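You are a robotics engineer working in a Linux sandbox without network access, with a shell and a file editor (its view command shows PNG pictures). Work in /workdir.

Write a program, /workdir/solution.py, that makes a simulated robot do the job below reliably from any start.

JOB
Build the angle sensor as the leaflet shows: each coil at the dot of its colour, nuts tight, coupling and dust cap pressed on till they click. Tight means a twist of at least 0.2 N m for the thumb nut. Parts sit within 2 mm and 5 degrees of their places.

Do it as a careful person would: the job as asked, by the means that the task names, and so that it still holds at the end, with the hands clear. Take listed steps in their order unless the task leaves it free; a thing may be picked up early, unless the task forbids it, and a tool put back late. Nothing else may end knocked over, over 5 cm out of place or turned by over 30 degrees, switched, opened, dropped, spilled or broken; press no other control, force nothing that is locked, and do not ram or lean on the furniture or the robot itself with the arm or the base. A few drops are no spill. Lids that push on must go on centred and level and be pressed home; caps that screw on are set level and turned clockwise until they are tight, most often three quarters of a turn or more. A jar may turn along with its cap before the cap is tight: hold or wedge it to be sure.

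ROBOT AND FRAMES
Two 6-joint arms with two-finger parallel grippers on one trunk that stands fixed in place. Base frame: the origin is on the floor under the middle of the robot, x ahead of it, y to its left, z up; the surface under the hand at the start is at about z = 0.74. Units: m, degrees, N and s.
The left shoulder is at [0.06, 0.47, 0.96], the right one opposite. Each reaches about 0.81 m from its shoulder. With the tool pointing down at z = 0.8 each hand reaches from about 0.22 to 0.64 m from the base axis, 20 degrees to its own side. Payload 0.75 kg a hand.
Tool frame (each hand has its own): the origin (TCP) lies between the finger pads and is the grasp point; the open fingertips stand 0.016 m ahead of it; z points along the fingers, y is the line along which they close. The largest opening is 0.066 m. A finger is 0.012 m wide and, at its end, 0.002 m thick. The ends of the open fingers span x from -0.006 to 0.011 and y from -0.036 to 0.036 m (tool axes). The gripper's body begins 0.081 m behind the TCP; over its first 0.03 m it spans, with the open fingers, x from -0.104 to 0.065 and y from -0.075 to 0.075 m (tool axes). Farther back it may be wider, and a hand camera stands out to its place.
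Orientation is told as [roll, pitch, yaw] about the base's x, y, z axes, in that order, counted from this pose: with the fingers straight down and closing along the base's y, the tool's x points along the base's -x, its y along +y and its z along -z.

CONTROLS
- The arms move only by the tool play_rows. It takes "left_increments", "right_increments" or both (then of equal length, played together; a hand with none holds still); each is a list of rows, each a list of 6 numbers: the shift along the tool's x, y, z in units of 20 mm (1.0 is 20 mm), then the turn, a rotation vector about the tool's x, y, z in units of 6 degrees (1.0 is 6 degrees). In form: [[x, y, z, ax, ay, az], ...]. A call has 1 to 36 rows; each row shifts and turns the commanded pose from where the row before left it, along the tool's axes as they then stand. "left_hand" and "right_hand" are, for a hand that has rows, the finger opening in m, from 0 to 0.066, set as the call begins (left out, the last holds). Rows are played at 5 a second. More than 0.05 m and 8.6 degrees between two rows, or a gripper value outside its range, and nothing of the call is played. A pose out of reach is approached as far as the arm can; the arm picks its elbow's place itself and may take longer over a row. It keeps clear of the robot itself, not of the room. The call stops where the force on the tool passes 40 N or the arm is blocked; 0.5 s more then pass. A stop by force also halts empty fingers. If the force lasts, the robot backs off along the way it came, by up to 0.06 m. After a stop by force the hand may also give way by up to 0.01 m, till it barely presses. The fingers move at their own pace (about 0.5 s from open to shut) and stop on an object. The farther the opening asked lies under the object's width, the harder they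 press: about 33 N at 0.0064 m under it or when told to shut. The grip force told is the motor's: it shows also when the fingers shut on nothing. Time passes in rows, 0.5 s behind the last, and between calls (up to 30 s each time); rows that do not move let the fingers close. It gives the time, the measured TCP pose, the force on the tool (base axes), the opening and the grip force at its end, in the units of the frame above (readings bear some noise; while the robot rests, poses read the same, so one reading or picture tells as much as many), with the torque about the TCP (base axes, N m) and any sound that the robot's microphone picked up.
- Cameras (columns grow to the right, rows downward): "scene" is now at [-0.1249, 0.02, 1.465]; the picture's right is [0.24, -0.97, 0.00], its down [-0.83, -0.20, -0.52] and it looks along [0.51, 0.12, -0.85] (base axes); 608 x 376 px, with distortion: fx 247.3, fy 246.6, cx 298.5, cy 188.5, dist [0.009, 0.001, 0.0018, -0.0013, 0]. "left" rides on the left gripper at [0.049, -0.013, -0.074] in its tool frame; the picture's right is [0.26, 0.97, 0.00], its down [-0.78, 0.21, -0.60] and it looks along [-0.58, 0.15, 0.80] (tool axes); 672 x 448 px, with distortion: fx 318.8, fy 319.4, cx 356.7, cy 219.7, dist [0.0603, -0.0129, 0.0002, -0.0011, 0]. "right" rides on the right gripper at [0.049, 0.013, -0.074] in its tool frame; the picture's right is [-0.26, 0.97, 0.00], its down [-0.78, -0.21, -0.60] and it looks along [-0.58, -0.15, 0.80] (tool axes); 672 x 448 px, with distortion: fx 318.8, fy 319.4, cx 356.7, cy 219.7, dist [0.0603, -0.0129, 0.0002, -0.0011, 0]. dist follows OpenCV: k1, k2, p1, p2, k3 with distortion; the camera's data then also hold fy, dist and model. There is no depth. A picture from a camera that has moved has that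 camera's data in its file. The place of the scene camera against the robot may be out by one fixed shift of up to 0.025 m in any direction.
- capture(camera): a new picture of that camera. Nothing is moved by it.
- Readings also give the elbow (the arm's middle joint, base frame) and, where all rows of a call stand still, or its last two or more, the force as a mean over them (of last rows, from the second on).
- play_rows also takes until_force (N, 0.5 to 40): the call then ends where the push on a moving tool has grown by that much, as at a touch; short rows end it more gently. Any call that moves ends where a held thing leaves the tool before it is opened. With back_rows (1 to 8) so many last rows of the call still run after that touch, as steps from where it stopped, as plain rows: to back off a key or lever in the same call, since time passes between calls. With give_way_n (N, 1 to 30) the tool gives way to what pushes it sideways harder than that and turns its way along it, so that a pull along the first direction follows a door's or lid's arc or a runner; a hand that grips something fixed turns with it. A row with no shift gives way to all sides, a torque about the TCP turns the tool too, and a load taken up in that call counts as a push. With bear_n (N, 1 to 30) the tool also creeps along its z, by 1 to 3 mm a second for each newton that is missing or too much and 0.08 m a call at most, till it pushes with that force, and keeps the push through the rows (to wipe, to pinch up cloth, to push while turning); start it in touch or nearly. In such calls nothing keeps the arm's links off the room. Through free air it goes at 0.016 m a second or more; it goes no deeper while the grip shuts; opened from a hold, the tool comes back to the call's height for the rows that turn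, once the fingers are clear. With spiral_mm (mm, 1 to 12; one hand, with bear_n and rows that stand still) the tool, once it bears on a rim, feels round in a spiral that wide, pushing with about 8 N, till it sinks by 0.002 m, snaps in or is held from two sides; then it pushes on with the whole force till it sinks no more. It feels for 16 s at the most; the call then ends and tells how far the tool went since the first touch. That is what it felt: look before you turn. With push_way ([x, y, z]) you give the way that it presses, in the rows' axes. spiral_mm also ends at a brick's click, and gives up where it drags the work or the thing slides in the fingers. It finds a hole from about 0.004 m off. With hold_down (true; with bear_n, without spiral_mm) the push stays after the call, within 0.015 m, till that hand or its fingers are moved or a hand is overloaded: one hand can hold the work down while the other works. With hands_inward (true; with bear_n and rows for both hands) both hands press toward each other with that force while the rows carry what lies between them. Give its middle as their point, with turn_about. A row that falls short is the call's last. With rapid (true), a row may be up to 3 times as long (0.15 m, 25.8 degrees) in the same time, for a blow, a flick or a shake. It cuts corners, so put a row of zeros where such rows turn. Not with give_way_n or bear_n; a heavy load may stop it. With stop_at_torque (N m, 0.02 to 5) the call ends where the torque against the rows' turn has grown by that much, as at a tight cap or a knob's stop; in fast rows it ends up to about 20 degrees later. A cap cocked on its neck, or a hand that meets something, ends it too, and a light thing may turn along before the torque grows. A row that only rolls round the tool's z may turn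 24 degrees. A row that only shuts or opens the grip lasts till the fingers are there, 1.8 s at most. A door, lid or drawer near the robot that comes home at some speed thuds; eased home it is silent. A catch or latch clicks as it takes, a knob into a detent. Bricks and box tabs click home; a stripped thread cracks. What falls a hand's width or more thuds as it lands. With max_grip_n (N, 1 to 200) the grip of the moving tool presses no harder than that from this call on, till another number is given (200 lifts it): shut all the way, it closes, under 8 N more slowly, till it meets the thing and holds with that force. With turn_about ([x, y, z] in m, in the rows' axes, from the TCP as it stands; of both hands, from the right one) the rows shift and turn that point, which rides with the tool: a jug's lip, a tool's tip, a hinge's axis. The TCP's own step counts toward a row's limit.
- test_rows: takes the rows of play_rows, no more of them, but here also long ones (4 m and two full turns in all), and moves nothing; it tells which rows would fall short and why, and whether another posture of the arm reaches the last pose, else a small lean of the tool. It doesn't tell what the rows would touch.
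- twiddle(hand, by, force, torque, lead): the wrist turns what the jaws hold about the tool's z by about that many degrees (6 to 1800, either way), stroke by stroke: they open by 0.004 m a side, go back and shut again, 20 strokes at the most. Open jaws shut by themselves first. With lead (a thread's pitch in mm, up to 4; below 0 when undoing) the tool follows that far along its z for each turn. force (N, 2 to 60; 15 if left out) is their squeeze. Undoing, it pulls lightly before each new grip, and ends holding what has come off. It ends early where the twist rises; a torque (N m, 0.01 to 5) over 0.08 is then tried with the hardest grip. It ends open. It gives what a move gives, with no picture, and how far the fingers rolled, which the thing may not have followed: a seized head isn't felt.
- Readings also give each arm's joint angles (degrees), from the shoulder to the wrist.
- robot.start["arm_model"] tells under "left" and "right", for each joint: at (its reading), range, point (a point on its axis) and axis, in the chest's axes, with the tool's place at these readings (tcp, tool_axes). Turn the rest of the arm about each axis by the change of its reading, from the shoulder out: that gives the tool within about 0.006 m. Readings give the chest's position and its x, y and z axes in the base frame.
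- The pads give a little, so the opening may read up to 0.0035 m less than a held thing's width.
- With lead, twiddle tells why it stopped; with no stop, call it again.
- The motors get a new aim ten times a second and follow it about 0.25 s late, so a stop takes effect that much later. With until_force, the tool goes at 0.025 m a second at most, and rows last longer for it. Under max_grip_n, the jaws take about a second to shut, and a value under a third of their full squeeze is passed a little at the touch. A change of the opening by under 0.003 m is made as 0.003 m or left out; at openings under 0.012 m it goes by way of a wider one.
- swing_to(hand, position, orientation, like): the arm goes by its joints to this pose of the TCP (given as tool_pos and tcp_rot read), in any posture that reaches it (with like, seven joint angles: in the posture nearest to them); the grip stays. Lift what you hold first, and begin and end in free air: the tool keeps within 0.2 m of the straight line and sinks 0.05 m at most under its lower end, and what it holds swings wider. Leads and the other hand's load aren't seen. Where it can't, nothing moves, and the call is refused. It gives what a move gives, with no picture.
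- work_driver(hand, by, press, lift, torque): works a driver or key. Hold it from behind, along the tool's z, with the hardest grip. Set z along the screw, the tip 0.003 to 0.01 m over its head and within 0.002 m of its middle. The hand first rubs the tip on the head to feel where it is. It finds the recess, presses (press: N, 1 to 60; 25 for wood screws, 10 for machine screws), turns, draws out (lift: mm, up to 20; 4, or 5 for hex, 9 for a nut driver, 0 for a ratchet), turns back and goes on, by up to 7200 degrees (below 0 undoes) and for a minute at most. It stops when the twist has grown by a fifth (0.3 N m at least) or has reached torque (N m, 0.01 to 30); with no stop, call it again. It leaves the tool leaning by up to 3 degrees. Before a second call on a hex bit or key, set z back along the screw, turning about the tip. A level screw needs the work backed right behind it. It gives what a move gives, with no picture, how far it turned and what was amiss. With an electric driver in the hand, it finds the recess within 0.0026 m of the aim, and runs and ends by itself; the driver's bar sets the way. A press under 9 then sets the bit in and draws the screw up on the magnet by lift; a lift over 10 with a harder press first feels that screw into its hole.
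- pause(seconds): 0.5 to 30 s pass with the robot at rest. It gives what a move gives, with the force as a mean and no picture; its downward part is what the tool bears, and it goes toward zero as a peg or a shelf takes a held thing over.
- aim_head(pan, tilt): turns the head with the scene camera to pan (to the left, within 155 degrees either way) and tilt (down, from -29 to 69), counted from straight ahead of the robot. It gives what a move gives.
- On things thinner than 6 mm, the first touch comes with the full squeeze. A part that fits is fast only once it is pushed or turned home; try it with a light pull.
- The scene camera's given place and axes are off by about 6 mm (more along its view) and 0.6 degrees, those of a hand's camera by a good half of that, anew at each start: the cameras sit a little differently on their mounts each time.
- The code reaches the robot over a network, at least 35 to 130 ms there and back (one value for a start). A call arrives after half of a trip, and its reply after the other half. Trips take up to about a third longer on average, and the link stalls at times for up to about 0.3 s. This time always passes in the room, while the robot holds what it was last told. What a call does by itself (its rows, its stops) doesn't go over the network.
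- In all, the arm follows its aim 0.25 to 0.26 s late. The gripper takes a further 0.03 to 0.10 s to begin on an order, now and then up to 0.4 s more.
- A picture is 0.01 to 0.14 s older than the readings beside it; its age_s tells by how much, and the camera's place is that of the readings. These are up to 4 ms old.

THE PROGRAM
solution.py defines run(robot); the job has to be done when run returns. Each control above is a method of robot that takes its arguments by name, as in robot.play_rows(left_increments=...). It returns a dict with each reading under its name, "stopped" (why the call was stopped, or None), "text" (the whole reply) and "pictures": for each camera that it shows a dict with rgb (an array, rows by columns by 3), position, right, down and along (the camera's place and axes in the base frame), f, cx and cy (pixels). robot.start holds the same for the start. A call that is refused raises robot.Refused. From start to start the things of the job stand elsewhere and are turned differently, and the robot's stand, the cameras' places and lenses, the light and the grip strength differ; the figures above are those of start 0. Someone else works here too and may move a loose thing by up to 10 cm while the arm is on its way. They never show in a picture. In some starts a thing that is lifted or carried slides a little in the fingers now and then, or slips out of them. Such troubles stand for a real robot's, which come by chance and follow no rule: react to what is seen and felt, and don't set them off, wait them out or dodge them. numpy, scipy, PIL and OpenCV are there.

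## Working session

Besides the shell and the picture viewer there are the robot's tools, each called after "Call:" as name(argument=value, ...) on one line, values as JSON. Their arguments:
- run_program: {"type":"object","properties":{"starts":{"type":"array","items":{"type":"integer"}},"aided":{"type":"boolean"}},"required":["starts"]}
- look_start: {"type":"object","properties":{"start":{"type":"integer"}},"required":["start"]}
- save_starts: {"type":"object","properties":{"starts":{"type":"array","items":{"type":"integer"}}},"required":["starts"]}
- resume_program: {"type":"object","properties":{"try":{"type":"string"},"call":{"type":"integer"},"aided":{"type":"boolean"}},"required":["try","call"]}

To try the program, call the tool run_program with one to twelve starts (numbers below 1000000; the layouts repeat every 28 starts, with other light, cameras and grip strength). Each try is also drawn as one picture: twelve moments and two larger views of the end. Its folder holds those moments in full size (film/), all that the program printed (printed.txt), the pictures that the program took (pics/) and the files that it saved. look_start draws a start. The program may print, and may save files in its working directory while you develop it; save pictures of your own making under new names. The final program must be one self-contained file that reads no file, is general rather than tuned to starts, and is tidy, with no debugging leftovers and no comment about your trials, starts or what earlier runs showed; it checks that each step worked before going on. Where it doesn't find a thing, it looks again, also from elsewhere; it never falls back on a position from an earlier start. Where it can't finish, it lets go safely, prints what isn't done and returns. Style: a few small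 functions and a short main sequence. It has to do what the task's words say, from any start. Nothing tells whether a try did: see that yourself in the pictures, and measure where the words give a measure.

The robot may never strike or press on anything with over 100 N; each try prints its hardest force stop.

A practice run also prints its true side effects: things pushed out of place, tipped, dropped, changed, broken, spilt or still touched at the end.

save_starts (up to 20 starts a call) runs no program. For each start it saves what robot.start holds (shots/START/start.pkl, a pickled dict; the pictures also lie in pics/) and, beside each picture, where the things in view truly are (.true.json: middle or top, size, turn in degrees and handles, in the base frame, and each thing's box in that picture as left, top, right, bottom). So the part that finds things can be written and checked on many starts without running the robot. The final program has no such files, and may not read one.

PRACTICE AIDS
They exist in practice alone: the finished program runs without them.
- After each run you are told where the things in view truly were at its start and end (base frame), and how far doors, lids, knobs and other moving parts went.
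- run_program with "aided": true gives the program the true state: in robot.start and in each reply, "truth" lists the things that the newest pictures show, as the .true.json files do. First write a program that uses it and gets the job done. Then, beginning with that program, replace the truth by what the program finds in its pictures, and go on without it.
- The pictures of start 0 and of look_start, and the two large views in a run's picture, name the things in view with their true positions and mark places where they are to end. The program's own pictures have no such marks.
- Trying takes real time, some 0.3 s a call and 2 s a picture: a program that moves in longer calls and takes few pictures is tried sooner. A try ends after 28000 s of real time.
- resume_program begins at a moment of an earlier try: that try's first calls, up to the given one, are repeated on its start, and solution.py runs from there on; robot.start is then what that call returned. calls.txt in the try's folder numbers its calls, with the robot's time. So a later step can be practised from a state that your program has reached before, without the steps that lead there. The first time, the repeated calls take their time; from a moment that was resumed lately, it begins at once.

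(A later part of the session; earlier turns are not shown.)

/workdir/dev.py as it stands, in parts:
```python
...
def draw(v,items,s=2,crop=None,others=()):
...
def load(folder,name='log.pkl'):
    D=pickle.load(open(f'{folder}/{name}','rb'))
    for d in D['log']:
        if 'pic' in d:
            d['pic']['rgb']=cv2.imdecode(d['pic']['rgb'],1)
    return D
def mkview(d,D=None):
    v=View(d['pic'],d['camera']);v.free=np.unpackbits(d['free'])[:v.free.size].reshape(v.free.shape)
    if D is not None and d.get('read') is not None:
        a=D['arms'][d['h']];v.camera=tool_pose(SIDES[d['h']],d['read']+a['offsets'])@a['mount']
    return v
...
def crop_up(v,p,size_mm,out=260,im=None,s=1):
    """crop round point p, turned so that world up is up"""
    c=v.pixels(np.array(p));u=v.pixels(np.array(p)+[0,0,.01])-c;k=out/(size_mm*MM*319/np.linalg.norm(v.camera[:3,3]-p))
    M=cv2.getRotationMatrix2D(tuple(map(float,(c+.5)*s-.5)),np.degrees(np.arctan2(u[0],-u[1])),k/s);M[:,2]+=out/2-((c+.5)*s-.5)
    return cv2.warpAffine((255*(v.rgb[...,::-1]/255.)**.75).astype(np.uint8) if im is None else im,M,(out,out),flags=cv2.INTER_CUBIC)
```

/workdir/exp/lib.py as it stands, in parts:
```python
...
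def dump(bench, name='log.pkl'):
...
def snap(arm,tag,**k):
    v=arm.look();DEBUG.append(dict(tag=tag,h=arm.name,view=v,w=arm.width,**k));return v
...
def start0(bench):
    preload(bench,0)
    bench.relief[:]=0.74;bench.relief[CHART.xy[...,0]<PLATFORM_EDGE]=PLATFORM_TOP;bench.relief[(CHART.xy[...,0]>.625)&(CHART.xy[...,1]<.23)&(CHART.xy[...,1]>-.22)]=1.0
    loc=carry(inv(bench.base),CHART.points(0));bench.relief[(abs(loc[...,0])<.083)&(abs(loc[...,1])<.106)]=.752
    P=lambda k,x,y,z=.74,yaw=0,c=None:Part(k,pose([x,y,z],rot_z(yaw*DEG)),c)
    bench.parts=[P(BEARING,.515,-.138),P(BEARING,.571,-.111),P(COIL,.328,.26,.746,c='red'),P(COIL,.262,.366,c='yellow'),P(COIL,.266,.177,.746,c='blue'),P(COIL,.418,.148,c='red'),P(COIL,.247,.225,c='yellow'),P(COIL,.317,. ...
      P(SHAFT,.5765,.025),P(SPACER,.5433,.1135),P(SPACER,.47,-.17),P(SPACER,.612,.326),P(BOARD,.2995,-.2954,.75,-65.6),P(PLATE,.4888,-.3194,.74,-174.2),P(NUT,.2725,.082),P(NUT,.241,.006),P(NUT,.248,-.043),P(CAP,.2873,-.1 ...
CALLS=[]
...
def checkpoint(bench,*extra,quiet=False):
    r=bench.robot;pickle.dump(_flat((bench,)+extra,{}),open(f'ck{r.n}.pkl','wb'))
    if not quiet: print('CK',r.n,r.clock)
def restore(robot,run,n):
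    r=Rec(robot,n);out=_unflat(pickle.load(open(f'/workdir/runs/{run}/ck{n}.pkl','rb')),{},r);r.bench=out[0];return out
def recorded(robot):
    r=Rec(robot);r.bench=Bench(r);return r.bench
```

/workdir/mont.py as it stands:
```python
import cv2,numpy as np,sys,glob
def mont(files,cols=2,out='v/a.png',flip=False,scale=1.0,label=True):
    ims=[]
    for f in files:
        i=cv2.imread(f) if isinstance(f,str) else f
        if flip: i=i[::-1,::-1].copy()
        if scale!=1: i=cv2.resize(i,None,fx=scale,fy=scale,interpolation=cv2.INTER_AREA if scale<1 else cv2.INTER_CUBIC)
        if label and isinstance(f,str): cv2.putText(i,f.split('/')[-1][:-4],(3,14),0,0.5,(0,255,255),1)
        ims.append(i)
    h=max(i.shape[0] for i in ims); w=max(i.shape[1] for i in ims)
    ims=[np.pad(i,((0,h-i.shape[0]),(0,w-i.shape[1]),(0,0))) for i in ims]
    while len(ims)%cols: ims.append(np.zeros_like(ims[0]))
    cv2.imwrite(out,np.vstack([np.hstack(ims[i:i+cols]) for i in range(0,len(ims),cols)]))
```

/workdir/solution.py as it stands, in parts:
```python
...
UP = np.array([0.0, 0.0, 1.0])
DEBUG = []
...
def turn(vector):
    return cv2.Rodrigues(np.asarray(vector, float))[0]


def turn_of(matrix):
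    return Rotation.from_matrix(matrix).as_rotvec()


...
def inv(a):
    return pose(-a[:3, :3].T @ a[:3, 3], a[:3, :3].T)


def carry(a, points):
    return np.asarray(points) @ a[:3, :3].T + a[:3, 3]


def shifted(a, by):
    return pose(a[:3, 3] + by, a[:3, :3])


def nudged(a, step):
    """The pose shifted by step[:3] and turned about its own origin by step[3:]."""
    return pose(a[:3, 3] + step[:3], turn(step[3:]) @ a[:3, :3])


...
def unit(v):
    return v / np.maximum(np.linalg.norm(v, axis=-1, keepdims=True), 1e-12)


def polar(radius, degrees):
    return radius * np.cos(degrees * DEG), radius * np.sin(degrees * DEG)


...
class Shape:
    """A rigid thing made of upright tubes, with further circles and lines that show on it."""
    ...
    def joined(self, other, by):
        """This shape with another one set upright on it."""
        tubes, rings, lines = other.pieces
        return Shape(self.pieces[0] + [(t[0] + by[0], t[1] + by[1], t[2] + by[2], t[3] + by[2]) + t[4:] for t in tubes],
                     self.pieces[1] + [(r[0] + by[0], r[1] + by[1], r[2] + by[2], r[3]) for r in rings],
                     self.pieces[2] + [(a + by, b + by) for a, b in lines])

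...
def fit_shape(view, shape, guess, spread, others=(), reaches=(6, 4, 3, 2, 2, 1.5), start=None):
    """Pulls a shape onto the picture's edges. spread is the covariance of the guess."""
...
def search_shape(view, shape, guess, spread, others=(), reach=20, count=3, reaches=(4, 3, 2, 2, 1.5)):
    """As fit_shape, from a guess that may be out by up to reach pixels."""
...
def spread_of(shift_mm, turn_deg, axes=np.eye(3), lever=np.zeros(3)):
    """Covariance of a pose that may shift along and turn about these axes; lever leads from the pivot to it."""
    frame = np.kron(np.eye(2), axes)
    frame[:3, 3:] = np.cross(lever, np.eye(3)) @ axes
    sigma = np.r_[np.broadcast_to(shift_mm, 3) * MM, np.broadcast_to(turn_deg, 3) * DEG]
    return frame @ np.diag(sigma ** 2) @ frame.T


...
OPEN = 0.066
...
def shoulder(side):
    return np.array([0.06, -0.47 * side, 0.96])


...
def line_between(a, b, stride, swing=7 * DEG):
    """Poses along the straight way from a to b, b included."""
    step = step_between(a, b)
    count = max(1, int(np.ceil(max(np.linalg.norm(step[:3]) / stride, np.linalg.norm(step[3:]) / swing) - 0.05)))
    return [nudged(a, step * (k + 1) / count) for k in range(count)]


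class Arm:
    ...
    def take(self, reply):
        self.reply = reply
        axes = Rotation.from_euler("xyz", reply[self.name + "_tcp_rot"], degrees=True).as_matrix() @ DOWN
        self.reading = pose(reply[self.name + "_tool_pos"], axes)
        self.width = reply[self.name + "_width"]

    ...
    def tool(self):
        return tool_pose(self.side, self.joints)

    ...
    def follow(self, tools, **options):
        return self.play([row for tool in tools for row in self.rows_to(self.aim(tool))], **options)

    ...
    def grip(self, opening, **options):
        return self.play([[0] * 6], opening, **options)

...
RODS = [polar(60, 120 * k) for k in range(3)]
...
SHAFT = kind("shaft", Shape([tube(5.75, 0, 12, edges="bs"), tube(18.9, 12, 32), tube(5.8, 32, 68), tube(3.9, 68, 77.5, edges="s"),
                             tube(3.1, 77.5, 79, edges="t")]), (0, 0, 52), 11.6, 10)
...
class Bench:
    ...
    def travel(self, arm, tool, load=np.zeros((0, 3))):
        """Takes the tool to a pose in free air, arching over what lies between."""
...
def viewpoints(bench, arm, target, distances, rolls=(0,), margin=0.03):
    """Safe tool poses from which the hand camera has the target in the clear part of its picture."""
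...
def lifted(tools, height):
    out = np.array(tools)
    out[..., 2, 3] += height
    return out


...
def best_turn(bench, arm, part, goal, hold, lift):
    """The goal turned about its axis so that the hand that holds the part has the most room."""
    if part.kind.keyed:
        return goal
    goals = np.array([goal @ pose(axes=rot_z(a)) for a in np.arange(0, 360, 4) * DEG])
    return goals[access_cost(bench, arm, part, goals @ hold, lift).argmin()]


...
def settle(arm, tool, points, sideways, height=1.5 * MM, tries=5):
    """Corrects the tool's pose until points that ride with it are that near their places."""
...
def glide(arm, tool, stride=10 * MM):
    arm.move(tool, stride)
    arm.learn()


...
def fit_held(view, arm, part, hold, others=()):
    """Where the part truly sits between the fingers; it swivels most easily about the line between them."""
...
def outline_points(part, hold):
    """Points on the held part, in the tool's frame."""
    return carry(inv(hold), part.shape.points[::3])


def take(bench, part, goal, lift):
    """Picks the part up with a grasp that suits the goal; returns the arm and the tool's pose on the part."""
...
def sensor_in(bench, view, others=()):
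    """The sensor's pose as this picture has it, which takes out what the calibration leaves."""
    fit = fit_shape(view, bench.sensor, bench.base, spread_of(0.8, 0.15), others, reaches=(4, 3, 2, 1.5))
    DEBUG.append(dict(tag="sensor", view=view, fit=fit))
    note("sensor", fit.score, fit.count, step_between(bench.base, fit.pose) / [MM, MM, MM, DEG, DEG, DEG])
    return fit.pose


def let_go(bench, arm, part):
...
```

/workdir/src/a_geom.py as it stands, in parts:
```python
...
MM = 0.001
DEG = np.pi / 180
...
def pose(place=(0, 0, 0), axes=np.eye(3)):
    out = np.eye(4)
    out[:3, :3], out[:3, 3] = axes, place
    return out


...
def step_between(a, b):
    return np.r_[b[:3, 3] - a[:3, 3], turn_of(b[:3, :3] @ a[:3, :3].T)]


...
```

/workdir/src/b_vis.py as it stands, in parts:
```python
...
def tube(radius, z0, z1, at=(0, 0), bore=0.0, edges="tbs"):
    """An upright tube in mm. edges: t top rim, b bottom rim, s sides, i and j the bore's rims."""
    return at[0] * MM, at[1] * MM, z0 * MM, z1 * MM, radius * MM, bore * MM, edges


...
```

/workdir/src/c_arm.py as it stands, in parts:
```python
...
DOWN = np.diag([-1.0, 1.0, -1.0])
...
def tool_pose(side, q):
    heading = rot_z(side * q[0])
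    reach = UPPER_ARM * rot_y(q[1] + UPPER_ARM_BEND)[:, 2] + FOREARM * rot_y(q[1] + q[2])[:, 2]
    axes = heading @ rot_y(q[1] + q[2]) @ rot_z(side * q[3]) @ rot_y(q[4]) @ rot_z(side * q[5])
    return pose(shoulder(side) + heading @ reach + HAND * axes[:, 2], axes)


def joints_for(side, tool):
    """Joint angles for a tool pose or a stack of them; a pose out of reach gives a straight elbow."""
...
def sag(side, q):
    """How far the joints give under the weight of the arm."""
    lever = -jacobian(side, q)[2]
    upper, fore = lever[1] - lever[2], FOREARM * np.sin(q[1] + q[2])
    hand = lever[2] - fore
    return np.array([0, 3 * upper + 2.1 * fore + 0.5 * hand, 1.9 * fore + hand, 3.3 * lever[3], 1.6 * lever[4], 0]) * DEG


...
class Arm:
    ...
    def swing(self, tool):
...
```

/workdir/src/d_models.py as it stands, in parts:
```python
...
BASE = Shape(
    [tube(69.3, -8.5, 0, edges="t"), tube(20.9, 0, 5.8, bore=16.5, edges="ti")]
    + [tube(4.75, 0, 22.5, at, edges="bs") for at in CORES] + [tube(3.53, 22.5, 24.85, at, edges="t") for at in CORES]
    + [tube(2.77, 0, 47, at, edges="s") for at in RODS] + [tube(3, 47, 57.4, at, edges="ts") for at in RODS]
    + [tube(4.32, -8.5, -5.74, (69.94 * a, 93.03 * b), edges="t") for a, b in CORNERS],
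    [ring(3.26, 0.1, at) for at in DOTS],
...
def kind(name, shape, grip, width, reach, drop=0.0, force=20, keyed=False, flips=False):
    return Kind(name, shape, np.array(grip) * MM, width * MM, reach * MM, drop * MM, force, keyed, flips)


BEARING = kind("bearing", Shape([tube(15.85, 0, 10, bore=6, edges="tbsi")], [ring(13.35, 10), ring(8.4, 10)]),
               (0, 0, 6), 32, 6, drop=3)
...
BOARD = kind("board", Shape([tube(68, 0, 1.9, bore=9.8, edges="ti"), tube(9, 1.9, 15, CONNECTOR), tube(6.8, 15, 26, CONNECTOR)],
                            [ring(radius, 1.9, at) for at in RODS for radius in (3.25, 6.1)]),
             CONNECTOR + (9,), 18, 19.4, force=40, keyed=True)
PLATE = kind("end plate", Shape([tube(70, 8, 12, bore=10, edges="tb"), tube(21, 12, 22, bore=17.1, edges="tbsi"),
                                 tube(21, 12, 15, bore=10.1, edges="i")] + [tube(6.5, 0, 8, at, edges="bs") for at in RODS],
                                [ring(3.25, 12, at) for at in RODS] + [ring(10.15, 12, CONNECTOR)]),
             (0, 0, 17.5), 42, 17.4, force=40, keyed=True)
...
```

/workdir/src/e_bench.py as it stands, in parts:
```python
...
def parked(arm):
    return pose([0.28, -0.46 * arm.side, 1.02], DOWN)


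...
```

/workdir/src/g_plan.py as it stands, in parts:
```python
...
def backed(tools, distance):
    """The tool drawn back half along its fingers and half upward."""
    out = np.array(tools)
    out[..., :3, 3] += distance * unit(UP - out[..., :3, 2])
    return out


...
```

```bash
cd /workdir && cat > t27.py <<'EOF'
exec(open('dev.py').read())
D=pickle.load(open(f'runs/018_start0/log.pkl','rb'));h='left';s=-1
pq=pc=None;np.set_printoptions(precision=2,suppress=True,linewidth=200,sign='+',floatmode='fixed')
X=[];Y=[]
for i,c in enumerate(D['calls'][4:190]):
    r=c['reply']
    T=pose(r[h+'_tool_pos'],Rotation.from_euler("xyz", r[h+"_tcp_rot"], degrees=True).as_matrix() @ DOWN)
    q0=joints_for(s,T)/DEG;q=np.delete(r[h+'_joint angles'],2);qc=joints_for(s,c['cmd'][h])/DEG
    X.append(q-q0);Y.append(step_between(T,tool_pose(s,q*DEG))/[MM,MM,MM,DEG,DEG,DEG])
    if pq is not None and i<30: print(len(c['args'].get('left_increments',[])),'dc',qc-pc,'dq',np.round(q-pq,1).tolist(),'e',qc-q+sag(s,q*DEG)/DEG,'dp',np.round((T[:3,3]-pp)/MM,1).tolist())
    pq,pc,pp=q,qc,T[:3,3]
print(np.mean(X,0),np.std(X,0));print(np.mean(Y,0),np.std(Y,0))
EOF
python t27.py
```

```text
1 dc [-0.01 -0.01 +0.02 +0.92 -0.36 -0.06] dq [0.0, 0.2, -0.4, 0.1, -0.2, 0.0] e [-0.23 +0.69 -0.19 +0.50 -0.32 +0.18] dp [1.6, -1.3, 0.7]
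1 dc [+0.01 -0.01 +0.04 +0.75 +0.46 +0.04] dq [0.0, 0.0, 0.0, 0.8, 0.1, 0.5] e [-0.22 +0.68 -0.15 +0.45 +0.04 -0.29] dp [-1.1, -1.0, 0.1]
1 dc [+0.00 +0.03 -0.08 -0.12 +0.35 +0.04] dq [0.0, 0.0, 0.0, 0.0, 0.3, 0.0] e [-0.22 +0.70 -0.23 +0.32 +0.09 -0.24] dp [-0.8, 0.7, -0.8]
3 dc [+0.01 +0.43 +0.11 +0.00 -0.06 -0.00] dq [0.0, 0.4, 0.0, 0.1, 0.1, 0.0] e [-0.21 +0.74 -0.12 +0.22 -0.07 -0.24] dp [-0.8, 0.8, -4.3]
5 dc [+0.77 -3.83 +2.40 -1.42 -0.09 +0.54] dq [0.3, -2.4, 2.0, -0.9, -0.3, 0.1] e [+0.26 -0.72 +0.29 -0.29 +0.14 +0.20] dp [-4.7, 3.6, 12.2]
1 dc [-0.00 +0.01 -0.03 +0.33 +0.56 -0.04] dq [0.0, 0.0, 0.1, 0.0, 0.9, 0.0] e [+0.26 -0.71 +0.16 +0.03 -0.21 +0.16] dp [-1.8, 2.6, -1.7]
1 dc [-0.00 -0.01 +0.03 +0.12 -0.68 -0.04] dq [0.0, 0.0, 0.0, 0.1, -0.4, 0.1] e [+0.25 -0.71 +0.19 +0.05 -0.48 +0.02] dp [0.1, -1.4, 0.8]
1 dc [+0.00 +0.02 -0.06 -0.34 -0.02 +0.05] dq [0.1, 0.0, 0.0, -0.3, 0.0, 0.0] e [+0.16 -0.69 +0.13 +0.02 -0.51 +0.06] dp [0.2, 0.1, 0.0]
1 dc [-0.00 -0.02 +0.07 +0.12 -0.22 -0.04] dq [0.0, 0.0, 0.0, 0.1, -0.4, 0.0] e [+0.16 -0.72 +0.20 +0.03 -0.33 +0.03] dp [0.6, -1.4, 0.9]
1 dc [+0.02 +0.01 -0.02 -0.14 +0.37 +0.14] dq [0.0, 0.0, 0.0, -0.1, -0.1, 0.1] e [+0.18 -0.71 +0.18 -0.01 +0.14 +0.07] dp [0.4, -0.1, 0.4]
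1 dc [+0.00 +0.01 -0.01 -0.00 +0.31 -0.06] dq [0.1, 0.0, 0.0, -0.3, 0.2, 0.2] e [+0.08 -0.71 +0.17 +0.29 +0.25 -0.19] dp [-0.6, 0.5, -0.4]
1 dc [+0.00 +0.00 -0.00 -0.00 +0.06 +0.00] dq [0.0, 0.0, 0.0, 0.0, 0.0, 0.0] e [+0.08 -0.71 +0.17 +0.29 +0.31 -0.19] dp [0.0, 0.0, 0.0]
1 dc [+0.00 +0.02 -0.07 -0.00 +0.16 +0.00] dq [0.0, -0.1, 0.1, 0.0, 0.0, 0.0] e [+0.08 -0.58 -0.00 +0.29 +0.47 -0.19] dp [-0.2, 0.2, -0.1]
3 dc [+0.00 +1.69 +0.05 -0.01 -0.05 +0.07] dq [0.0, 0.2, 0.0, 0.3, 0.5, 0.0] e [+0.08 +0.90 +0.04 -0.02 -0.08 -0.12] dp [-1.7, 1.2, -3.0]
2 dc [-0.76 +0.35 -1.78 +0.43 +0.05 -1.36] dq [-0.5, 0.3, -1.0, 0.7, -0.1, -1.6] e [-0.18 +0.96 -0.73 -0.30 +0.07 +0.11] dp [5.6, -2.0, 2.9]
1 dc [+0.01 -0.01 +0.04 -0.96 -0.82 +0.03] dq [0.0, 0.2, -0.2, -1.4, -0.6, 0.3] e [-0.18 +0.76 -0.49 +0.15 -0.15 -0.16] dp [4.0, -0.5, 1.6]
1 dc [+0.02 +0.01 -0.02 +0.51 +0.50 +0.07] dq [0.0, 0.0, -0.3, 0.3, 0.5, 0.2] e [-0.16 +0.77 -0.21 +0.36 -0.15 -0.29] dp [-0.5, -0.4, 0.2]
1 dc [-0.00 -0.02 +0.05 +0.21 +0.27 +0.00] dq [0.0, 0.0, 0.0, 0.2, -0.2, 0.0] e [-0.16 +0.75 -0.17 +0.37 +0.32 -0.29] dp [0.0, -0.7, 0.2]
1 dc [-0.00 +0.01 -0.01 +0.09 +0.31 -0.02] dq [0.0, 0.0, 0.0, 0.5, 0.5, -0.4] e [-0.16 +0.76 -0.18 -0.04 +0.13 +0.09] dp [-1.7, 0.6, -0.9]
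1 dc [+0.00 +0.02 -0.06 -0.00 +0.04 +0.00] dq [0.0, 0.0, 0.0, 0.0, 0.0, 0.0] e [-0.16 +0.78 -0.24 -0.04 +0.17 +0.09] dp [0.0, 0.0, 0.0]
1 dc [+0.00 -0.00 +0.00 -0.33 -0.01 +0.03] dq [0.0, 0.0, 0.0, 0.1, 0.0, -0.2] e [-0.16 +0.78 -0.24 -0.47 +0.17 +0.33] dp [0.3, 0.3, 0.0]
1 dc [-0.02 +0.00 -0.00 +0.02 +0.00 -0.10] dq [0.0, 0.0, 0.0, -0.6, 0.3, 0.0] e [-0.18 +0.78 -0.25 +0.15 -0.13 +0.23] dp [0.5, 1.4, -0.5]
1 dc [+0.02 -0.03 +0.07 +0.32 -0.22 +0.05] dq [0.0, 0.1, 0.0, -0.1, 0.0, 0.4] e [-0.16 +0.65 -0.18 +0.57 -0.36 -0.12] dp [0.3, 0.3, -0.4]
1 dc [-0.03 +0.02 -0.05 +0.47 -0.20 -0.06] dq [0.0, 0.0, 0.0, 0.8, -0.2, -0.1] e [-0.19 +0.67 -0.23 +0.24 -0.35 -0.07] dp [-1.0, -1.5, 0.4]
1 dc [+0.00 -0.00 +0.00 -0.33 -0.07 -0.02] dq [0.0, 0.0, -0.1, -0.3, 0.0, 0.0] e [-0.19 +0.67 -0.12 +0.21 -0.42 -0.10] dp [0.5, 0.1, 0.2]
3 dc [+0.02 +0.80 +0.06 -0.04 -0.20 +0.05] dq [0.0, 0.6, 0.0, 0.0, -0.7, 0.0] e [-0.17 +0.87 -0.06 +0.17 +0.08 -0.05] dp [0.7, -0.8, -4.6]
2 dc [-0.44 +0.24 -0.39 +0.38 -0.93 -0.27] dq [-0.4, 0.3, 0.0, 0.5, -0.5, -0.2] e [-0.20 +0.82 -0.45 +0.05 -0.35 -0.12] dp [2.7, 0.8, -2.7]
1 dc [-0.02 -0.01 +0.04 -0.35 +0.45 -0.08] dq [0.0, 0.0, 0.0, -0.1, -0.1, 0.0] e [-0.22 +0.80 -0.42 -0.20 +0.20 -0.20] dp [0.4, -0.2, 0.2]
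1 dc [+0.02 -0.03 +0.01 -0.16 +0.38 +0.03] dq [0.0, 0.0, 0.0, -0.5, 0.5, 0.0] e [-0.20 +0.78 -0.41 +0.15 +0.07 -0.17] dp [-0.2, 1.8, -0.9]
[+0.01 -0.00 -0.01 -0.00 +0.06 -0.03] [+0.04 +0.04 +0.05 +0.08 +0.06 +0.09]
[-0.18 +0.03 -0.00 +0.05 +0.01 -0.04] [+0.31 +0.23 +0.36 +0.05 +0.04 +0.05]
```

```bash
cd /workdir && cat > exp/peck.py <<'EOF'
STIFFNESS = np.array([3, 4.7, 4, 1, 2.4, 0.2]) / DEG
def leaning(arm, tool, depth):
    """The pose to aim at so that the shoulder alone presses down by this much."""
    q = joints_for(arm.side, tool)
    return tool_pose(arm.side, q + np.eye(6)[1] * depth / np.linalg.norm(tool[:2, 3] - shoulder(arm.side)[:2]))
def peck(arm, touch, holes, trim, wiggle=1.3*MM, depth=5*MM, twist=0):
    centre=carry(touch,holes).mean(0)
    def moved(step):
        return pose(centre+step[:3],turn(step[3:]))@pose(-centre)@touch
    at=moved(trim)
    arm.goal=arm.joints
    path=[lifted(at,5*MM)]*2+[lifted(at,2.5*MM),at,leaning(arm,at,depth)]
    if wiggle: path+=[leaning(arm,moved(trim+np.r_[np.array(polar(wiggle,a)),0,0,0,twist*np.sin(a*DEG*1.5)]),depth) for a in (0,90,180,270,360,450)]+[path[-1]]
    arm.follow(path)
    now=carry(arm.tool,holes);want=carry(touch,holes)
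    step=np.r_[(now-want).mean(0),0,0,turn_of(arm.tool[:3,:3]@touch[:3,:3].T)[2]]
    return step,(now-want)[:,2]
def shaft_lean(bench,v,others=()):
    g=bench.base@pose([0,0,.004]);fits=[fit_shape(v,SHAFT.shape,g,spread_of([.7,.7,1],[5,5,.1]),others,start=nudged(g,np.r_[0,0,0,polar(r*DEG,a),0])) for r,a in [(0,0)]+[(4.5,a) for a in range(0,360,45)]]
    f=max(fits,key=lambda f:f.score);DEBUG.append(dict(tag='lean',view=v,fit=f));note('lean',f.score,f.count,step_between(g,f.pose)/[MM,MM,MM,DEG,DEG,DEG]);return f.pose
def insert(bench,arm,part,hold,seat,reach,holes=((0,0),),shaft=None,keep=False):
    k=part.kind;goal=best_turn(bench,arm,part,bench.base@seat,hold,reach+.02);seat=inv(bench.base)@goal
    if shaft is None: bench.travel(arm,lifted(goal@hold,reach+.02),outline_points(part,hold))
    else:
        tip=carry(shaft,[0,0,.079]);up=tip[2]-goal[2,3];off=(tip-goal[:3,3])*[1,1,0]
        bench.travel(arm,shifted(goal@hold,off+UP*(up+.015)),outline_points(part,hold))
        v=arm.look();hold,f=fit_held(v,arm,part,hold,[(bench.sensor,bench.base),(SHAFT.shape,shaft)])
        glide(arm,shifted(goal@hold,off+UP*(up+.006)),4*MM);glide(arm,shifted(goal@hold,.6*off+UP*(up-.006)),3*MM)
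        glide(arm,shifted(goal@hold,.3*off+UP*(up-.016)),3*MM)
    glide(arm,lifted(goal@hold,reach+.007),4*MM)
    def look():
        v=arm.look();h,f=fit_held(v,arm,part,hold,[(bench.sensor,bench.base)]);b=sensor_in(bench,v,[(part.shape,f.pose)])
        return h,b,carry(inv(h),np.c_[np.array(holes)*MM,np.zeros(len(holes))]),b@seat@h
    trim=np.zeros(6)
    for n in range(30):
        if n%4==0:
            if n: arm.goal=arm.joints;glide(arm,lifted(home,reach+.006),4*MM)
            hold,base,pts,home=look()
            glide(arm,lifted(home,reach+.005),3*MM);settle(arm,lifted(home,reach+.005),pts,1.5*MM,1.2*MM,2);trim*=.5
        step,z=peck(arm,lifted(home,reach),pts,trim,twist=(len(holes)>1)*1*DEG)
        note('>',np.round(step[:2]/MM,1),round(step[5]/DEG,1),np.round(z/MM,1),np.round(arm.reply[arm.name+'_ft_force']))
        if z.mean()<-2.5*MM: break
        trim-=.4*step*[1,1,0,0,0,len(holes)>1]
    else: snap(arm,'fail');raise Mishap
    checkpoint(bench,arm,part,hold,home,pts)
    if keep: return home
    for a in range(4):
        arm.goal=arm.joints;here=arm.tool;left=(carry(here,pts)-carry(home,pts))[:,2].mean()
        path=line_between(here,home,3*MM)+[leaning(arm,home,3*MM)]
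        if a: path=[shifted(p,np.r_[np.array(polar(1.2*MM,90*i)),0]) for i,p in enumerate(path+path[-1:]*4)]+path[-1:]
        arm.follow(path);m=(carry(arm.tool,pts)-carry(home,pts));note('down',m.ravel()/MM,arm.reply[arm.name+'_ft_force'])
        if m[:,2].mean()<2*MM: break
    v=arm.look();fit_held(v,arm,part,hold,[(bench.sensor,base)])
    let_go(bench,arm,part);arm.grip(OPEN)
    v=arm.look();f=search_shape(v,part.shape,base@seat,spread_of([1,1,4],[2,2,.5]),[(bench.sensor,base)],reach=10);DEBUG.append(dict(tag='placed',view=v,fit=f,kind=k.name))
    note('PLACED',f.score,step_between(base@seat,f.pose)/[MM,MM,MM,DEG,DEG,DEG],arm.reply['clock'])
    bench.sensor=bench.sensor.joined(part.shape,seat[:3,3])
    checkpoint(bench)
def mount(bench,part,at,z,reach,**kw):
    seat=pose(np.array([*at,z])*MM)
    arm,hold=take(bench,part,bench.base@seat,reach*MM+.02);return arm,hold,insert(bench,arm,part,hold,seat,reach*MM,**kw)
def view_shaft(bench,arm):
    tools=viewpoints(bench,arm,bench.base[:3,3]+[0,0,.05],(.16,.2),margin=.02);eyes=(tools@arm.mount)[:,:3,3]-bench.base[:3,3]
    bench.travel(arm,tools[np.argmax(unit(eyes)[:,2])]);t=bench.sensor.pieces
    rest=Shape([u for u in t[0] if np.hypot(u[0],u[1])>.01 or u[4]>.02 or 0.0155<u[4]<.0165]);return shaft_lean(bench,arm.look(),[(rest,bench.base)])
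_note=note
def note(*a):
    if a[0]!='settle': _note(*a)
EOF
cat > exp/e14.py <<'EOF'
def run(robot):
    bench,=restore(robot,'016_start0',305);P=bench.parts
    try:
        s=view_shaft(bench,bench.arms[0])
        arm,_,_=mount(bench,P[12],(0,0),38,19.4,holes=RODS,shaft=s)
        s=view_shaft(bench,arm)
        mount(bench,P[13],(0,0),40,17.4,holes=RODS,shaft=s)
    except Mishap: pass
    finally: dump(bench)
EOF
cat > mk.sh <<'EOF'
#!/bin/bash
cd /workdir; cat src/*.py exp/lib.py $(for f in "$@"; do echo exp/$f.py; done) > solution.py; python -c "import ast;ast.parse(open('solution.py').read())"
EOF
./mk.sh peck e14
```

```text
(no output)
```

Call:
resume_program(try="016_start0", call=305)

```text
start 0: the program ran to its end; ended at 465 s after 64 calls; force stops 0; side effects: none; picture: runs/019_start0/film.png
truly, at the start (base frame, m): coil middle [0.328, 0.26, 0.759], turned 67.0 degrees; coil middle [0.262, 0.366, 0.753], turned -124.0 degrees; coil middle [0.266, 0.177, 0.759], turned -90.0 degrees; coil middle [0.418, 0.148, 0.753], turned 80.0 degrees; coil middle [0.247, 0.225, 0.753], turned 107.0 degrees; coil middle [0.317, 0.411, 0.753], turned -1.0 degrees; ball bearing middle [0.517, -0.137, 0.745], turned -89.0 degrees; ball bearing middle [0.573, -0.11, 0.745], turned 113.0 degrees; magnet shaft middle [0.578, 0.025, 0.779], turned -77.0 degrees; spacer middle [0.544, 0.114, 0.759], turned -112.0 degrees; spacer middle [0.472, -0.169, 0.759], turned 136.0 degrees; spacer middle [0.612, 0.326, 0.759], turned 155.0 degrees; round circuit board middle [0.302, -0.296, 0.763], turned -155.0 degrees; end plate middle [0.491, -0.318, 0.751], turned 96.0 degrees; thumb nut middle [0.273, 0.082, 0.747], turned -62.0 degrees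; thumb nut middle [0.241, 0.006, 0.747], turned -85.0 degrees
truly, at the end (base frame, m): coil middle [0.328, 0.26, 0.759], turned 67.0 degrees; coil middle [0.262, 0.366, 0.753], turned -124.0 degrees; coil middle [0.266, 0.177, 0.759], turned -90.0 degrees; coil middle [0.418, 0.148, 0.753], turned 80.0 degrees; coil middle [0.247, 0.225, 0.753], turned 107.0 degrees; coil middle [0.317, 0.411, 0.753], turned -1.0 degrees; ball bearing middle [0.42, 0.0, 0.769], turned -82.0 degrees; ball bearing middle [0.573, -0.11, 0.745], turned 113.0 degrees; magnet shaft middle [0.418, -0.002, 0.804], turned -134.0 degrees; spacer middle [0.48, 0.0, 0.779], turned -128.0 degrees; spacer middle [0.39, 0.051, 0.779], turned 164.0 degrees; spacer middle [0.39, -0.053, 0.779], turned 109.0 degrees; round circuit board middle [0.419, -0.001, 0.812], turned -90.0 degrees; end plate middle [0.419, -0.001, 0.812], turned -90.0 degrees; thumb nut middle [0.273, 0.082, 0.747], turned -62.0 degrees; thumb nut middle [0.241, 0.006, 0.747], turned -85.0 degrees
lean 0.72 212 [0.28, 0.31, 0.94, 5.28, -5.62, 0.0]
take board right 0.0 0.0
loose 0.75 247 [-0.35, 0.18, -0.2, -0.17, -0.07, 0.12]
gripped 16.7 32.1
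held 0.67 175 [0.43, 1.29, -0.37, -0.02, -0.13, -1.31]
held 0.65 175 [-0.07, 0.15, -0.05, 0.06, 0.1, 0.1]
held 0.67 175 [-0.0, -0.01, 0.01, -0.06, -0.03, -0.04]
sensor 0.77 20 [0.16, 0.11, 0.3, 0.02, 0.06, 0.03]
> [-0.8, -0.4] -0.0 [-6.8, -6.7, -6.5] [8.0, 14.0, -2.0]
CK 331 404.6
down [0.36, 1.27, 10.09, 0.46, 1.44, 9.99, 0.27, 1.44, 8.97] [1.3, 2.1, 13.9]
down [0.32, 1.37, 10.15, 0.34, 1.41, 9.99, 0.3, 1.41, 8.65] [-1.9, -2.8, 6.1]
down [0.22, 1.36, 9.95, 0.24, 1.4, 9.79, 0.2, 1.41, 8.45] [-1.2, -3.0, 5.6]
down [0.3, 1.44, 9.76, 0.31, 1.47, 9.55, 0.29, 1.48, 8.45] [-6.6, -11.6, 8.6]
held 0.61 137 [0.02, 0.26, -1.28, -0.96, 0.95, 0.14]
PLACED 0.62 [-0.28, 0.67, 1.04, -0.28, -2.77, 0.09] 418.5
CK 341 None
lean 0.36 91 [-0.11, 0.04, -0.15, 3.09, -3.12, -0.0]
take end plate right 0.03 6.0
loose 0.71 329 [-0.21, 0.27, 0.74, -0.09, 0.05, -0.03]
gripped 41.1 33.2
held 0.57 252 [0.15, 0.4, 0.02, 0.01, 0.55, 0.39]
held 0.61 252 [-0.05, -0.01, -0.0, -0.03, 0.14, -0.27]
held 0.67 250 [0.03, 0.0, 0.02, 0.04, -0.06, 0.1]
sensor 0.23 61 [-0.0, -0.35, 1.23, 0.01, 0.1, 0.1]
> [-0.0, 0.7] -0.3 [-2.9, -3.1, -2.7] [7.0, 11.0, -2.0]
CK 362 458.7
down [-0.42, 0.15, 0.35, -0.34, 0.3, 0.31, -0.5, 0.3, 0.3] [-7.3, -8.7, 0.4]
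held 0.61 213 [-0.0, 0.09, -0.14, -0.21, 0.1, -0.44]
PLACED 0.68 [-0.53, -0.15, 0.2, -0.04, -2.07, 0.12] 465.2
CK 369 None
```

```bash
cd /workdir && cat > t26.py <<'EOF'
exec(open('dev.py').read())
D=load('runs/019_start0');ims=[];B=D['base']
L=D['log']
for d in L:
    if d['tag'] in('placed','lean'):
        v=mkview(d);sh=SHAFT.shape if d['tag']=='lean' else {'board':BOARD,'end plate':PLATE}[d['kind']].shape
        ims.append(draw(v,[(sh,d['fit'][0])],3 if d['tag']=='lean' else 1.5,(600,420)))
cv2.imwrite('v/a.png',np.vstack([np.hstack(ims[:2]),np.hstack(ims[2:4])]))
EOF
python t26.py
```

```text
(no output)
```

View /workdir/v/a.png

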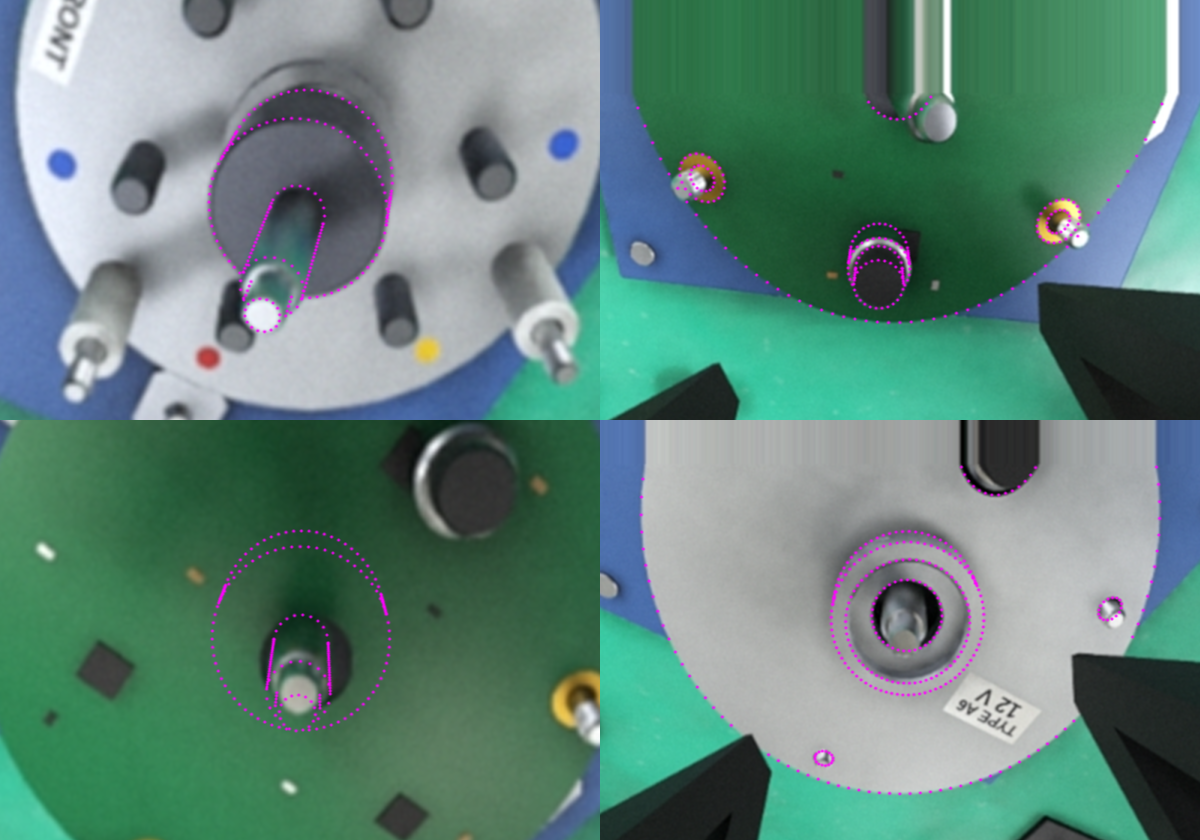

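```bash
cd /workdir && cat > exp/e15.py <<'EOF'
TIP=Shape([tube(5.8,50,68,edges='ts'),tube(3.9,68,77.5,edges='s'),tube(3.1,77.5,79,edges='t')])
def tip_lean(bench,v,g,others=()):
    f=search_shape(v,TIP,g,spread_of([.3,.3,.5],[5,5,.1]),list(others)+[(bench.sensor,bench.base)],reach=22,count=5)
    DEBUG.append(dict(tag='lean',view=v,fit=f));note('tip',f.score,f.count,(carry(f.pose,[0,0,.079])-bench.base[:3,3])/MM);return f.pose
def run(robot):
    bench,=restore(robot,'019_start0',369);P=bench.parts
    t=bench.sensor.pieces;bench.sensor=Shape([u for u in t[0] if not(np.hypot(u[0],u[1])<.001 and u[4]<.006)],t[1],t[2])
    try:
        seat=pose([0,0,.055]);part=P[1]
        arm,hold=take(bench,part,bench.base@seat,.04)
        goal=best_turn(bench,arm,part,bench.base@seat,hold,.04)
        bench.travel(arm,lifted(goal@hold,.05),outline_points(part,hold))
        bench.travel(arm,backed(lifted(goal@hold,.03),.02),outline_points(part,hold))
        v=arm.look();hold,f=fit_held(v,arm,part,hold,[(bench.sensor,bench.base)]);b=sensor_in(bench,v,[(part.shape,f.pose)])
        s=tip_lean(bench,v,b@pose([0,0,.004]),[(part.shape,f.pose)])
        pts=carry(inv(hold),[[0,0,0.]])
        def at(p): return pose(p,goal[:3,:3])@hold
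        trim=np.zeros(6)
        for name,z in(('tip',.079),('shoulder',.068)):
            p=carry(s,[0,0,z]);glide(arm,lifted(at(p),.005),3*MM);settle(arm,lifted(at(p),.005),pts,1.2*MM,1.2*MM,3)
            for n in range(12):
                step,dz=peck(arm,at(p),pts,trim);note(name,step[:3]/MM,np.round(arm.reply[arm.name+'_ft_force']))
                if dz.mean()<-2.5*MM: break
                trim-=.4*step*[1,1,0,0,0,0]
            snap(arm,'s')
        p=goal[:3,3];arm.goal=arm.joints;glide(arm,lifted(at(p),.0105),2*MM);snap(arm,'s')
        for n in range(12):
            step,dz=peck(arm,lifted(at(p),.007),pts,trim);note('hub',step[:3]/MM,np.round(arm.reply[arm.name+'_ft_force']))
            if dz.mean()<-2.5*MM: break
            trim-=.4*step*[1,1,0,0,0,0]
        arm.goal=arm.joints;arm.follow(line_between(arm.tool,at(p),3*MM)+[leaning(arm,at(p),5*MM)]);note('down',(carry(arm.tool,pts)-p)/MM)
        let_go(bench,arm,part);arm.grip(OPEN);v=snap(arm,'s')
        f=search_shape(v,PLATE.shape,b@pose([0,0,.04]),spread_of([1,1,4],[2,2,.5]),reach=10);note('plate',f.score,step_between(b@pose([0,0,.04]),f.pose)/[MM,MM,MM,DEG,DEG,DEG])
        bench.sensor=bench.sensor.joined(part.shape,seat[:3,3]).joined(TIP,[0,0,.004]);checkpoint(bench)
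    except Mishap: pass
    finally: dump(bench)
EOF
./mk.sh peck e15
```

```text
(no output)
```

Call:
resume_program(try="019_start0", call=369)

```text
start 0: the program ran to its end; ended at 583 s after 55 calls; force stops 0; side effects: none; picture: runs/020_start0/film.png
truly, at the start (base frame, m): coil middle [0.328, 0.26, 0.759], turned 67.0 degrees; coil middle [0.262, 0.366, 0.753], turned -124.0 degrees; coil middle [0.266, 0.177, 0.759], turned -90.0 degrees; coil middle [0.418, 0.148, 0.753], turned 80.0 degrees; coil middle [0.247, 0.225, 0.753], turned 107.0 degrees; coil middle [0.317, 0.411, 0.753], turned -1.0 degrees; ball bearing middle [0.517, -0.137, 0.745], turned -89.0 degrees; ball bearing middle [0.573, -0.11, 0.745], turned 113.0 degrees; magnet shaft middle [0.578, 0.025, 0.779], turned -77.0 degrees; spacer middle [0.544, 0.114, 0.759], turned -112.0 degrees; spacer middle [0.472, -0.169, 0.759], turned 136.0 degrees; spacer middle [0.612, 0.326, 0.759], turned 155.0 degrees; round circuit board middle [0.302, -0.296, 0.763], turned -155.0 degrees; end plate middle [0.491, -0.318, 0.751], turned 96.0 degrees; thumb nut middle [0.273, 0.082, 0.747], turned -62.0 degrees; thumb nut middle [0.241, 0.006, 0.747], turned -85.0 degrees
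truly, at the end (base frame, m): coil middle [0.328, 0.26, 0.759], turned 67.0 degrees; coil middle [0.262, 0.366, 0.753], turned -124.0 degrees; coil middle [0.266, 0.177, 0.759], turned -90.0 degrees; coil middle [0.418, 0.148, 0.753], turned 80.0 degrees; coil middle [0.247, 0.225, 0.753], turned 107.0 degrees; coil middle [0.317, 0.411, 0.753], turned -1.0 degrees; ball bearing middle [0.42, 0.0, 0.767], turned -83.0 degrees; ball bearing middle [0.421, 0.005, 0.831], turned 169.0 degrees; magnet shaft middle [0.419, -0.003, 0.803], turned -134.0 degrees; spacer middle [0.48, 0.0, 0.779], turned -128.0 degrees; spacer middle [0.39, -0.053, 0.779], turned 109.0 degrees; round circuit board middle [0.419, -0.001, 0.811], turned -90.0 degrees; end plate middle [0.419, -0.001, 0.811], turned -90.0 degrees; thumb nut middle [0.273, 0.082, 0.747], turned -62.0 degrees; thumb nut middle [0.241, 0.006, 0.747], turned -85.0 degrees; thumb nut middle [0.248, -0.043, 0.747], turned -32.0 degrees
take bearing right 7.58 10.0
loose 0.86 190 [0.57, -0.46, -0.74, -0.22, 0.48, -0.31]
gripped 30.8 19.5
held 0.75 160 [-0.15, 1.38, -0.35, 0.61, -0.55, 0.22]
held 0.63 160 [0.09, -0.02, 0.2, 0.0, 0.29, -0.01]
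sensor 0.48 378 [-0.76, -1.15, 0.14, -0.01, -0.11, -0.1]
tip 0.0 0 [-0.92, -1.13, 83.14]
tip [0.16, 1.39, -0.01] [7.0, 10.0, 3.0]
tip [-1.1, 0.17, -0.27] [5.0, 7.0, 2.0]
tip [0.37, 0.02, -0.43] [7.0, 9.0, 2.0]
tip [0.18, 0.12, -0.43] [7.0, 9.0, 2.0]
tip [0.34, 0.26, -0.52] [8.0, 11.0, 2.0]
tip [-0.69, -0.17, -0.54] [6.0, 9.0, 2.0]
tip [-0.06, 0.99, -0.26] [5.0, 8.0, 2.0]
tip [-0.31, 0.04, -0.72] [8.0, 11.0, 2.0]
tip [0.45, -0.8, -0.74] [-0.0, 3.0, -1.0]
tip [0.41, -0.4, -0.65] [4.0, 5.0, 2.0]
tip [0.31, -0.2, -0.65] [8.0, 10.0, 1.0]
tip [-0.17, 0.02, -0.74] [5.0, 6.0, 2.0]
shoulder [-2.2, 2.43, -7.14] [8.0, 12.0, 5.0]
hub [-2.77, 2.08, -0.62] [5.0, 10.0, 8.0]
hub [-2.63, 1.99, -0.72] [4.0, 10.0, 9.0]
hub [-2.6, 1.9, -0.7] [3.0, 9.0, 9.0]
hub [-2.45, 1.84, -0.69] [4.0, 10.0, 8.0]
hub [-2.53, 1.66, -0.68] [5.0, 11.0, 9.0]
hub [-0.8, 1.36, -0.62] [4.0, 9.0, 9.0]
hub [-0.56, 1.04, -0.88] [4.0, 11.0, 7.0]
hub [-0.3, 0.98, -0.96] [6.0, 15.0, 7.0]
hub [-0.37, 0.95, -1.07] [-2.0, 3.0, 6.0]
hub [-0.46, 0.82, -0.95] [5.0, 12.0, 7.0]
hub [-0.75, 0.46, -1.06] [4.0, 11.0, 8.0]
hub [0.06, -0.15, -0.97] [6.0, 12.0, 7.0]
down [[0.47, 0.39, 5.88]]
plate 0.54 [0.21, 0.73, 0.0, 0.04, 0.03, -0.08]
CK 424 None
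```

```bash
cd /workdir && cat > t26.py <<'EOF'
exec(open('dev.py').read())
D=load('runs/020_start0');ims=[];B=D['base']
L=D['log']
for d in L:
    if d['tag'] in('s','lean'):
        v=mkview(d);ims.append(crop_up(v,B[:3,3]+[0,0,.07],90,300))
D=load('runs/013_start0')
for d in D['log']:
    if d['tag'] in('a','b'):
        v=mkview(d);g=B@pose([0,0,.004]);b=sensor=fit_shape(v,BASE,B,spread_of(.8,.15),[(BEARING.shape,g)]).pose;g=b@pose([0,0,.004])
        for s in ([0,0],[5,0],[-5,0],[0,5],[0,-5]):
            f=fit_shape(v,BEARING.shape,g,spread_of([1,1,2],[6,6,.1]),[(BASE,b)],start=nudged(g,np.r_[0,0,0,s,0]*DEG));print(round(f.score,2),step_between(g,f.pose)/[MM,MM,MM,DEG,DEG,DEG])
        ims.append(draw(v,[(BEARING.shape,f.pose)],4,300))
ims+=[ims[-1]*0]*8
cv2.imwrite('v/a.png',np.vstack([np.hstack(ims[:4]),np.hstack(ims[4:8])]))
EOF
python t26.py
```

```text
0.79 [ 0.42 -0.14 -2.74  2.42 -6.12 -0.  ]
0.79 [ 0.43 -0.13 -2.74  2.45 -6.16 -0.01]
0.79 [ 0.43 -0.13 -2.74  2.44 -6.17 -0.01]
0.79 [ 0.43 -0.12 -2.74  2.45 -6.17 -0.01]
0.79 [ 0.42 -0.13 -2.73  2.44 -6.13 -0.01]
0.78 [-0.02 -0.01 -2.55  3.14 -2.5   0.  ]
0.77 [-0.06  0.07 -2.39  3.43 -2.2  -0.  ]
0.8 [ 0.57  0.11 -2.47  3.47 -5.37  0.01]
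0.8 [ 0.66  0.14 -2.44  3.6  -5.82  0.01]
0.77 [-0.07  0.08 -2.37  3.44 -2.15 -0.  ]
```

View /workdir/v/a.png

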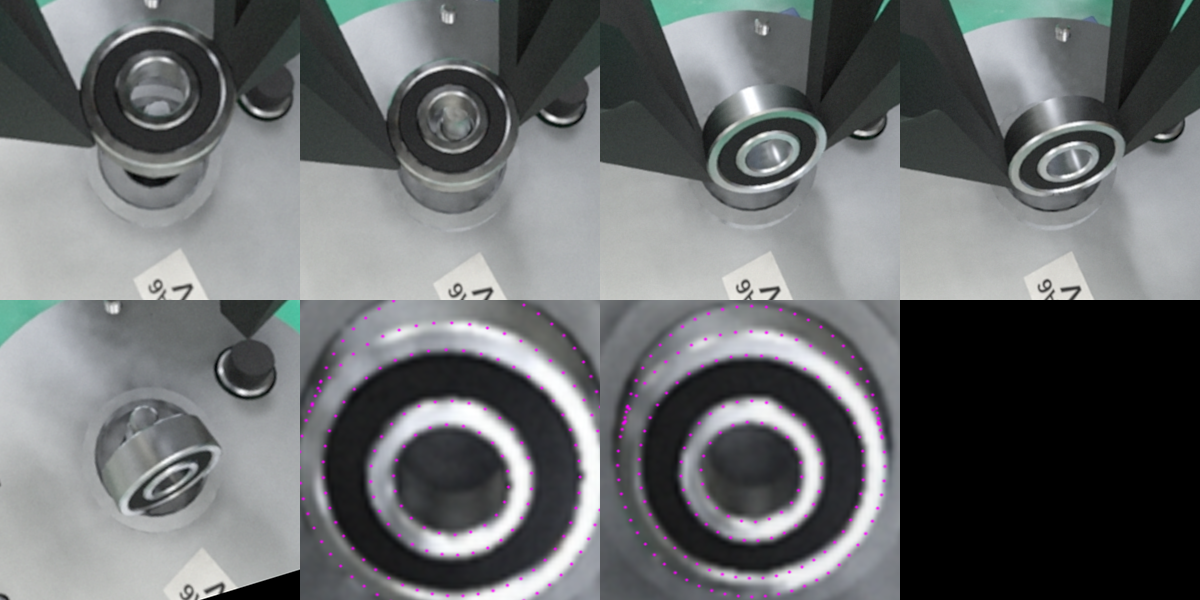

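```bash
cd /workdir && cat >> exp/peck.py <<'EOF'
def truly(bench,word):
    t=[c['reply'].get('truth') for c in CALLS if c['reply'].get('truth')]
    if not t: return
    t=t[-1];t=t['things'] if isinstance(t,dict) and 'things' in t else t
    return [np.round((np.array(x['centre'])-bench.base[:3,3])/MM,1).tolist()+[x.get('size')] for x in t if word in x['name'] and np.linalg.norm(np.array(x['centre'][:2])-bench.base[:2,3])<.075]
def placed(bench,v,part,seat,sp=([1,1,2],[6,6,.1])):
    g=bench.base@seat;b=fit_shape(v,bench.sensor,bench.base,spread_of(.8,.15),[(part.shape,g)]).pose;g=b@seat
    f=max((fit_shape(v,part.shape,g,spread_of(*sp),[(bench.sensor,b)],start=nudged(g,np.r_[0,0,0,s,0]*DEG)) for s in ([0,0],[5,0],[-5,0],[0,5],[0,-5])),key=lambda f:f.score)
    DEBUG.append(dict(tag='placed',view=v,fit=f,kind=part.kind.name));note('PLACED',f.score,np.round(step_between(g,f.pose)/[MM,MM,MM,DEG,DEG,DEG],1),truly(bench,part.kind.name));return bench.base@inv(b)@f.pose
EOF
cat > exp/e16.py <<'EOF'
def run(robot):
    bench=recorded(robot);start0(bench);P=bench.parts;part=P[0]
    try:
        for a in bench.arms: a.swing(parked(a))
        seat=pose([0,0,.002])
        for rep,(wig,force) in enumerate(((1.3,20),(2.2,20),(2.2,33),(1.5,33),(3,20))):
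            part.kind=part.kind._replace(force=force)
            arm,hold=take(bench,part,bench.base@seat,.03)
            goal=best_turn(bench,arm,part,bench.base@seat,hold,.03);st=inv(bench.base)@goal
            bench.travel(arm,lifted(goal@hold,.012),outline_points(part,hold))
            v=arm.look();hold,f=fit_held(v,arm,part,hold,[(bench.sensor,bench.base)]);b=sensor_in(bench,v,[(part.shape,f.pose)])
            pts=carry(inv(hold),[[0,0,0.]]);home=b@st@hold;trim=np.zeros(6)
            glide(arm,lifted(home,.009),3*MM);settle(arm,lifted(home,.009),pts,1.5*MM,1.2*MM,2)
            for n in range(6):
                step,dz=peck(arm,lifted(home,.0038),pts,trim,wig*MM,depth=7*MM)
                note('>',step[:3]/MM,np.round(arm.reply[arm.name+'_ft_force']))
                if dz.mean()<-2.9*MM: break
                trim-=.4*step*[1,1,0,0,0,0]
            fit_held(arm.look(),arm,part,hold,[(bench.sensor,b)])
            let_go(bench,arm,part);arm.grip(OPEN)
            part.pose=placed(bench,arm.look(),part,st);part.pose=b@st;part.loose=True
            checkpoint(bench)
    except Mishap: pass
    finally: dump(bench)
__n=note
def note(*a):
    if a[0] not in('loose','gripped','sensor'): __n(*a)
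EOF
./mk.sh peck e16
```

```text
(no output)
```

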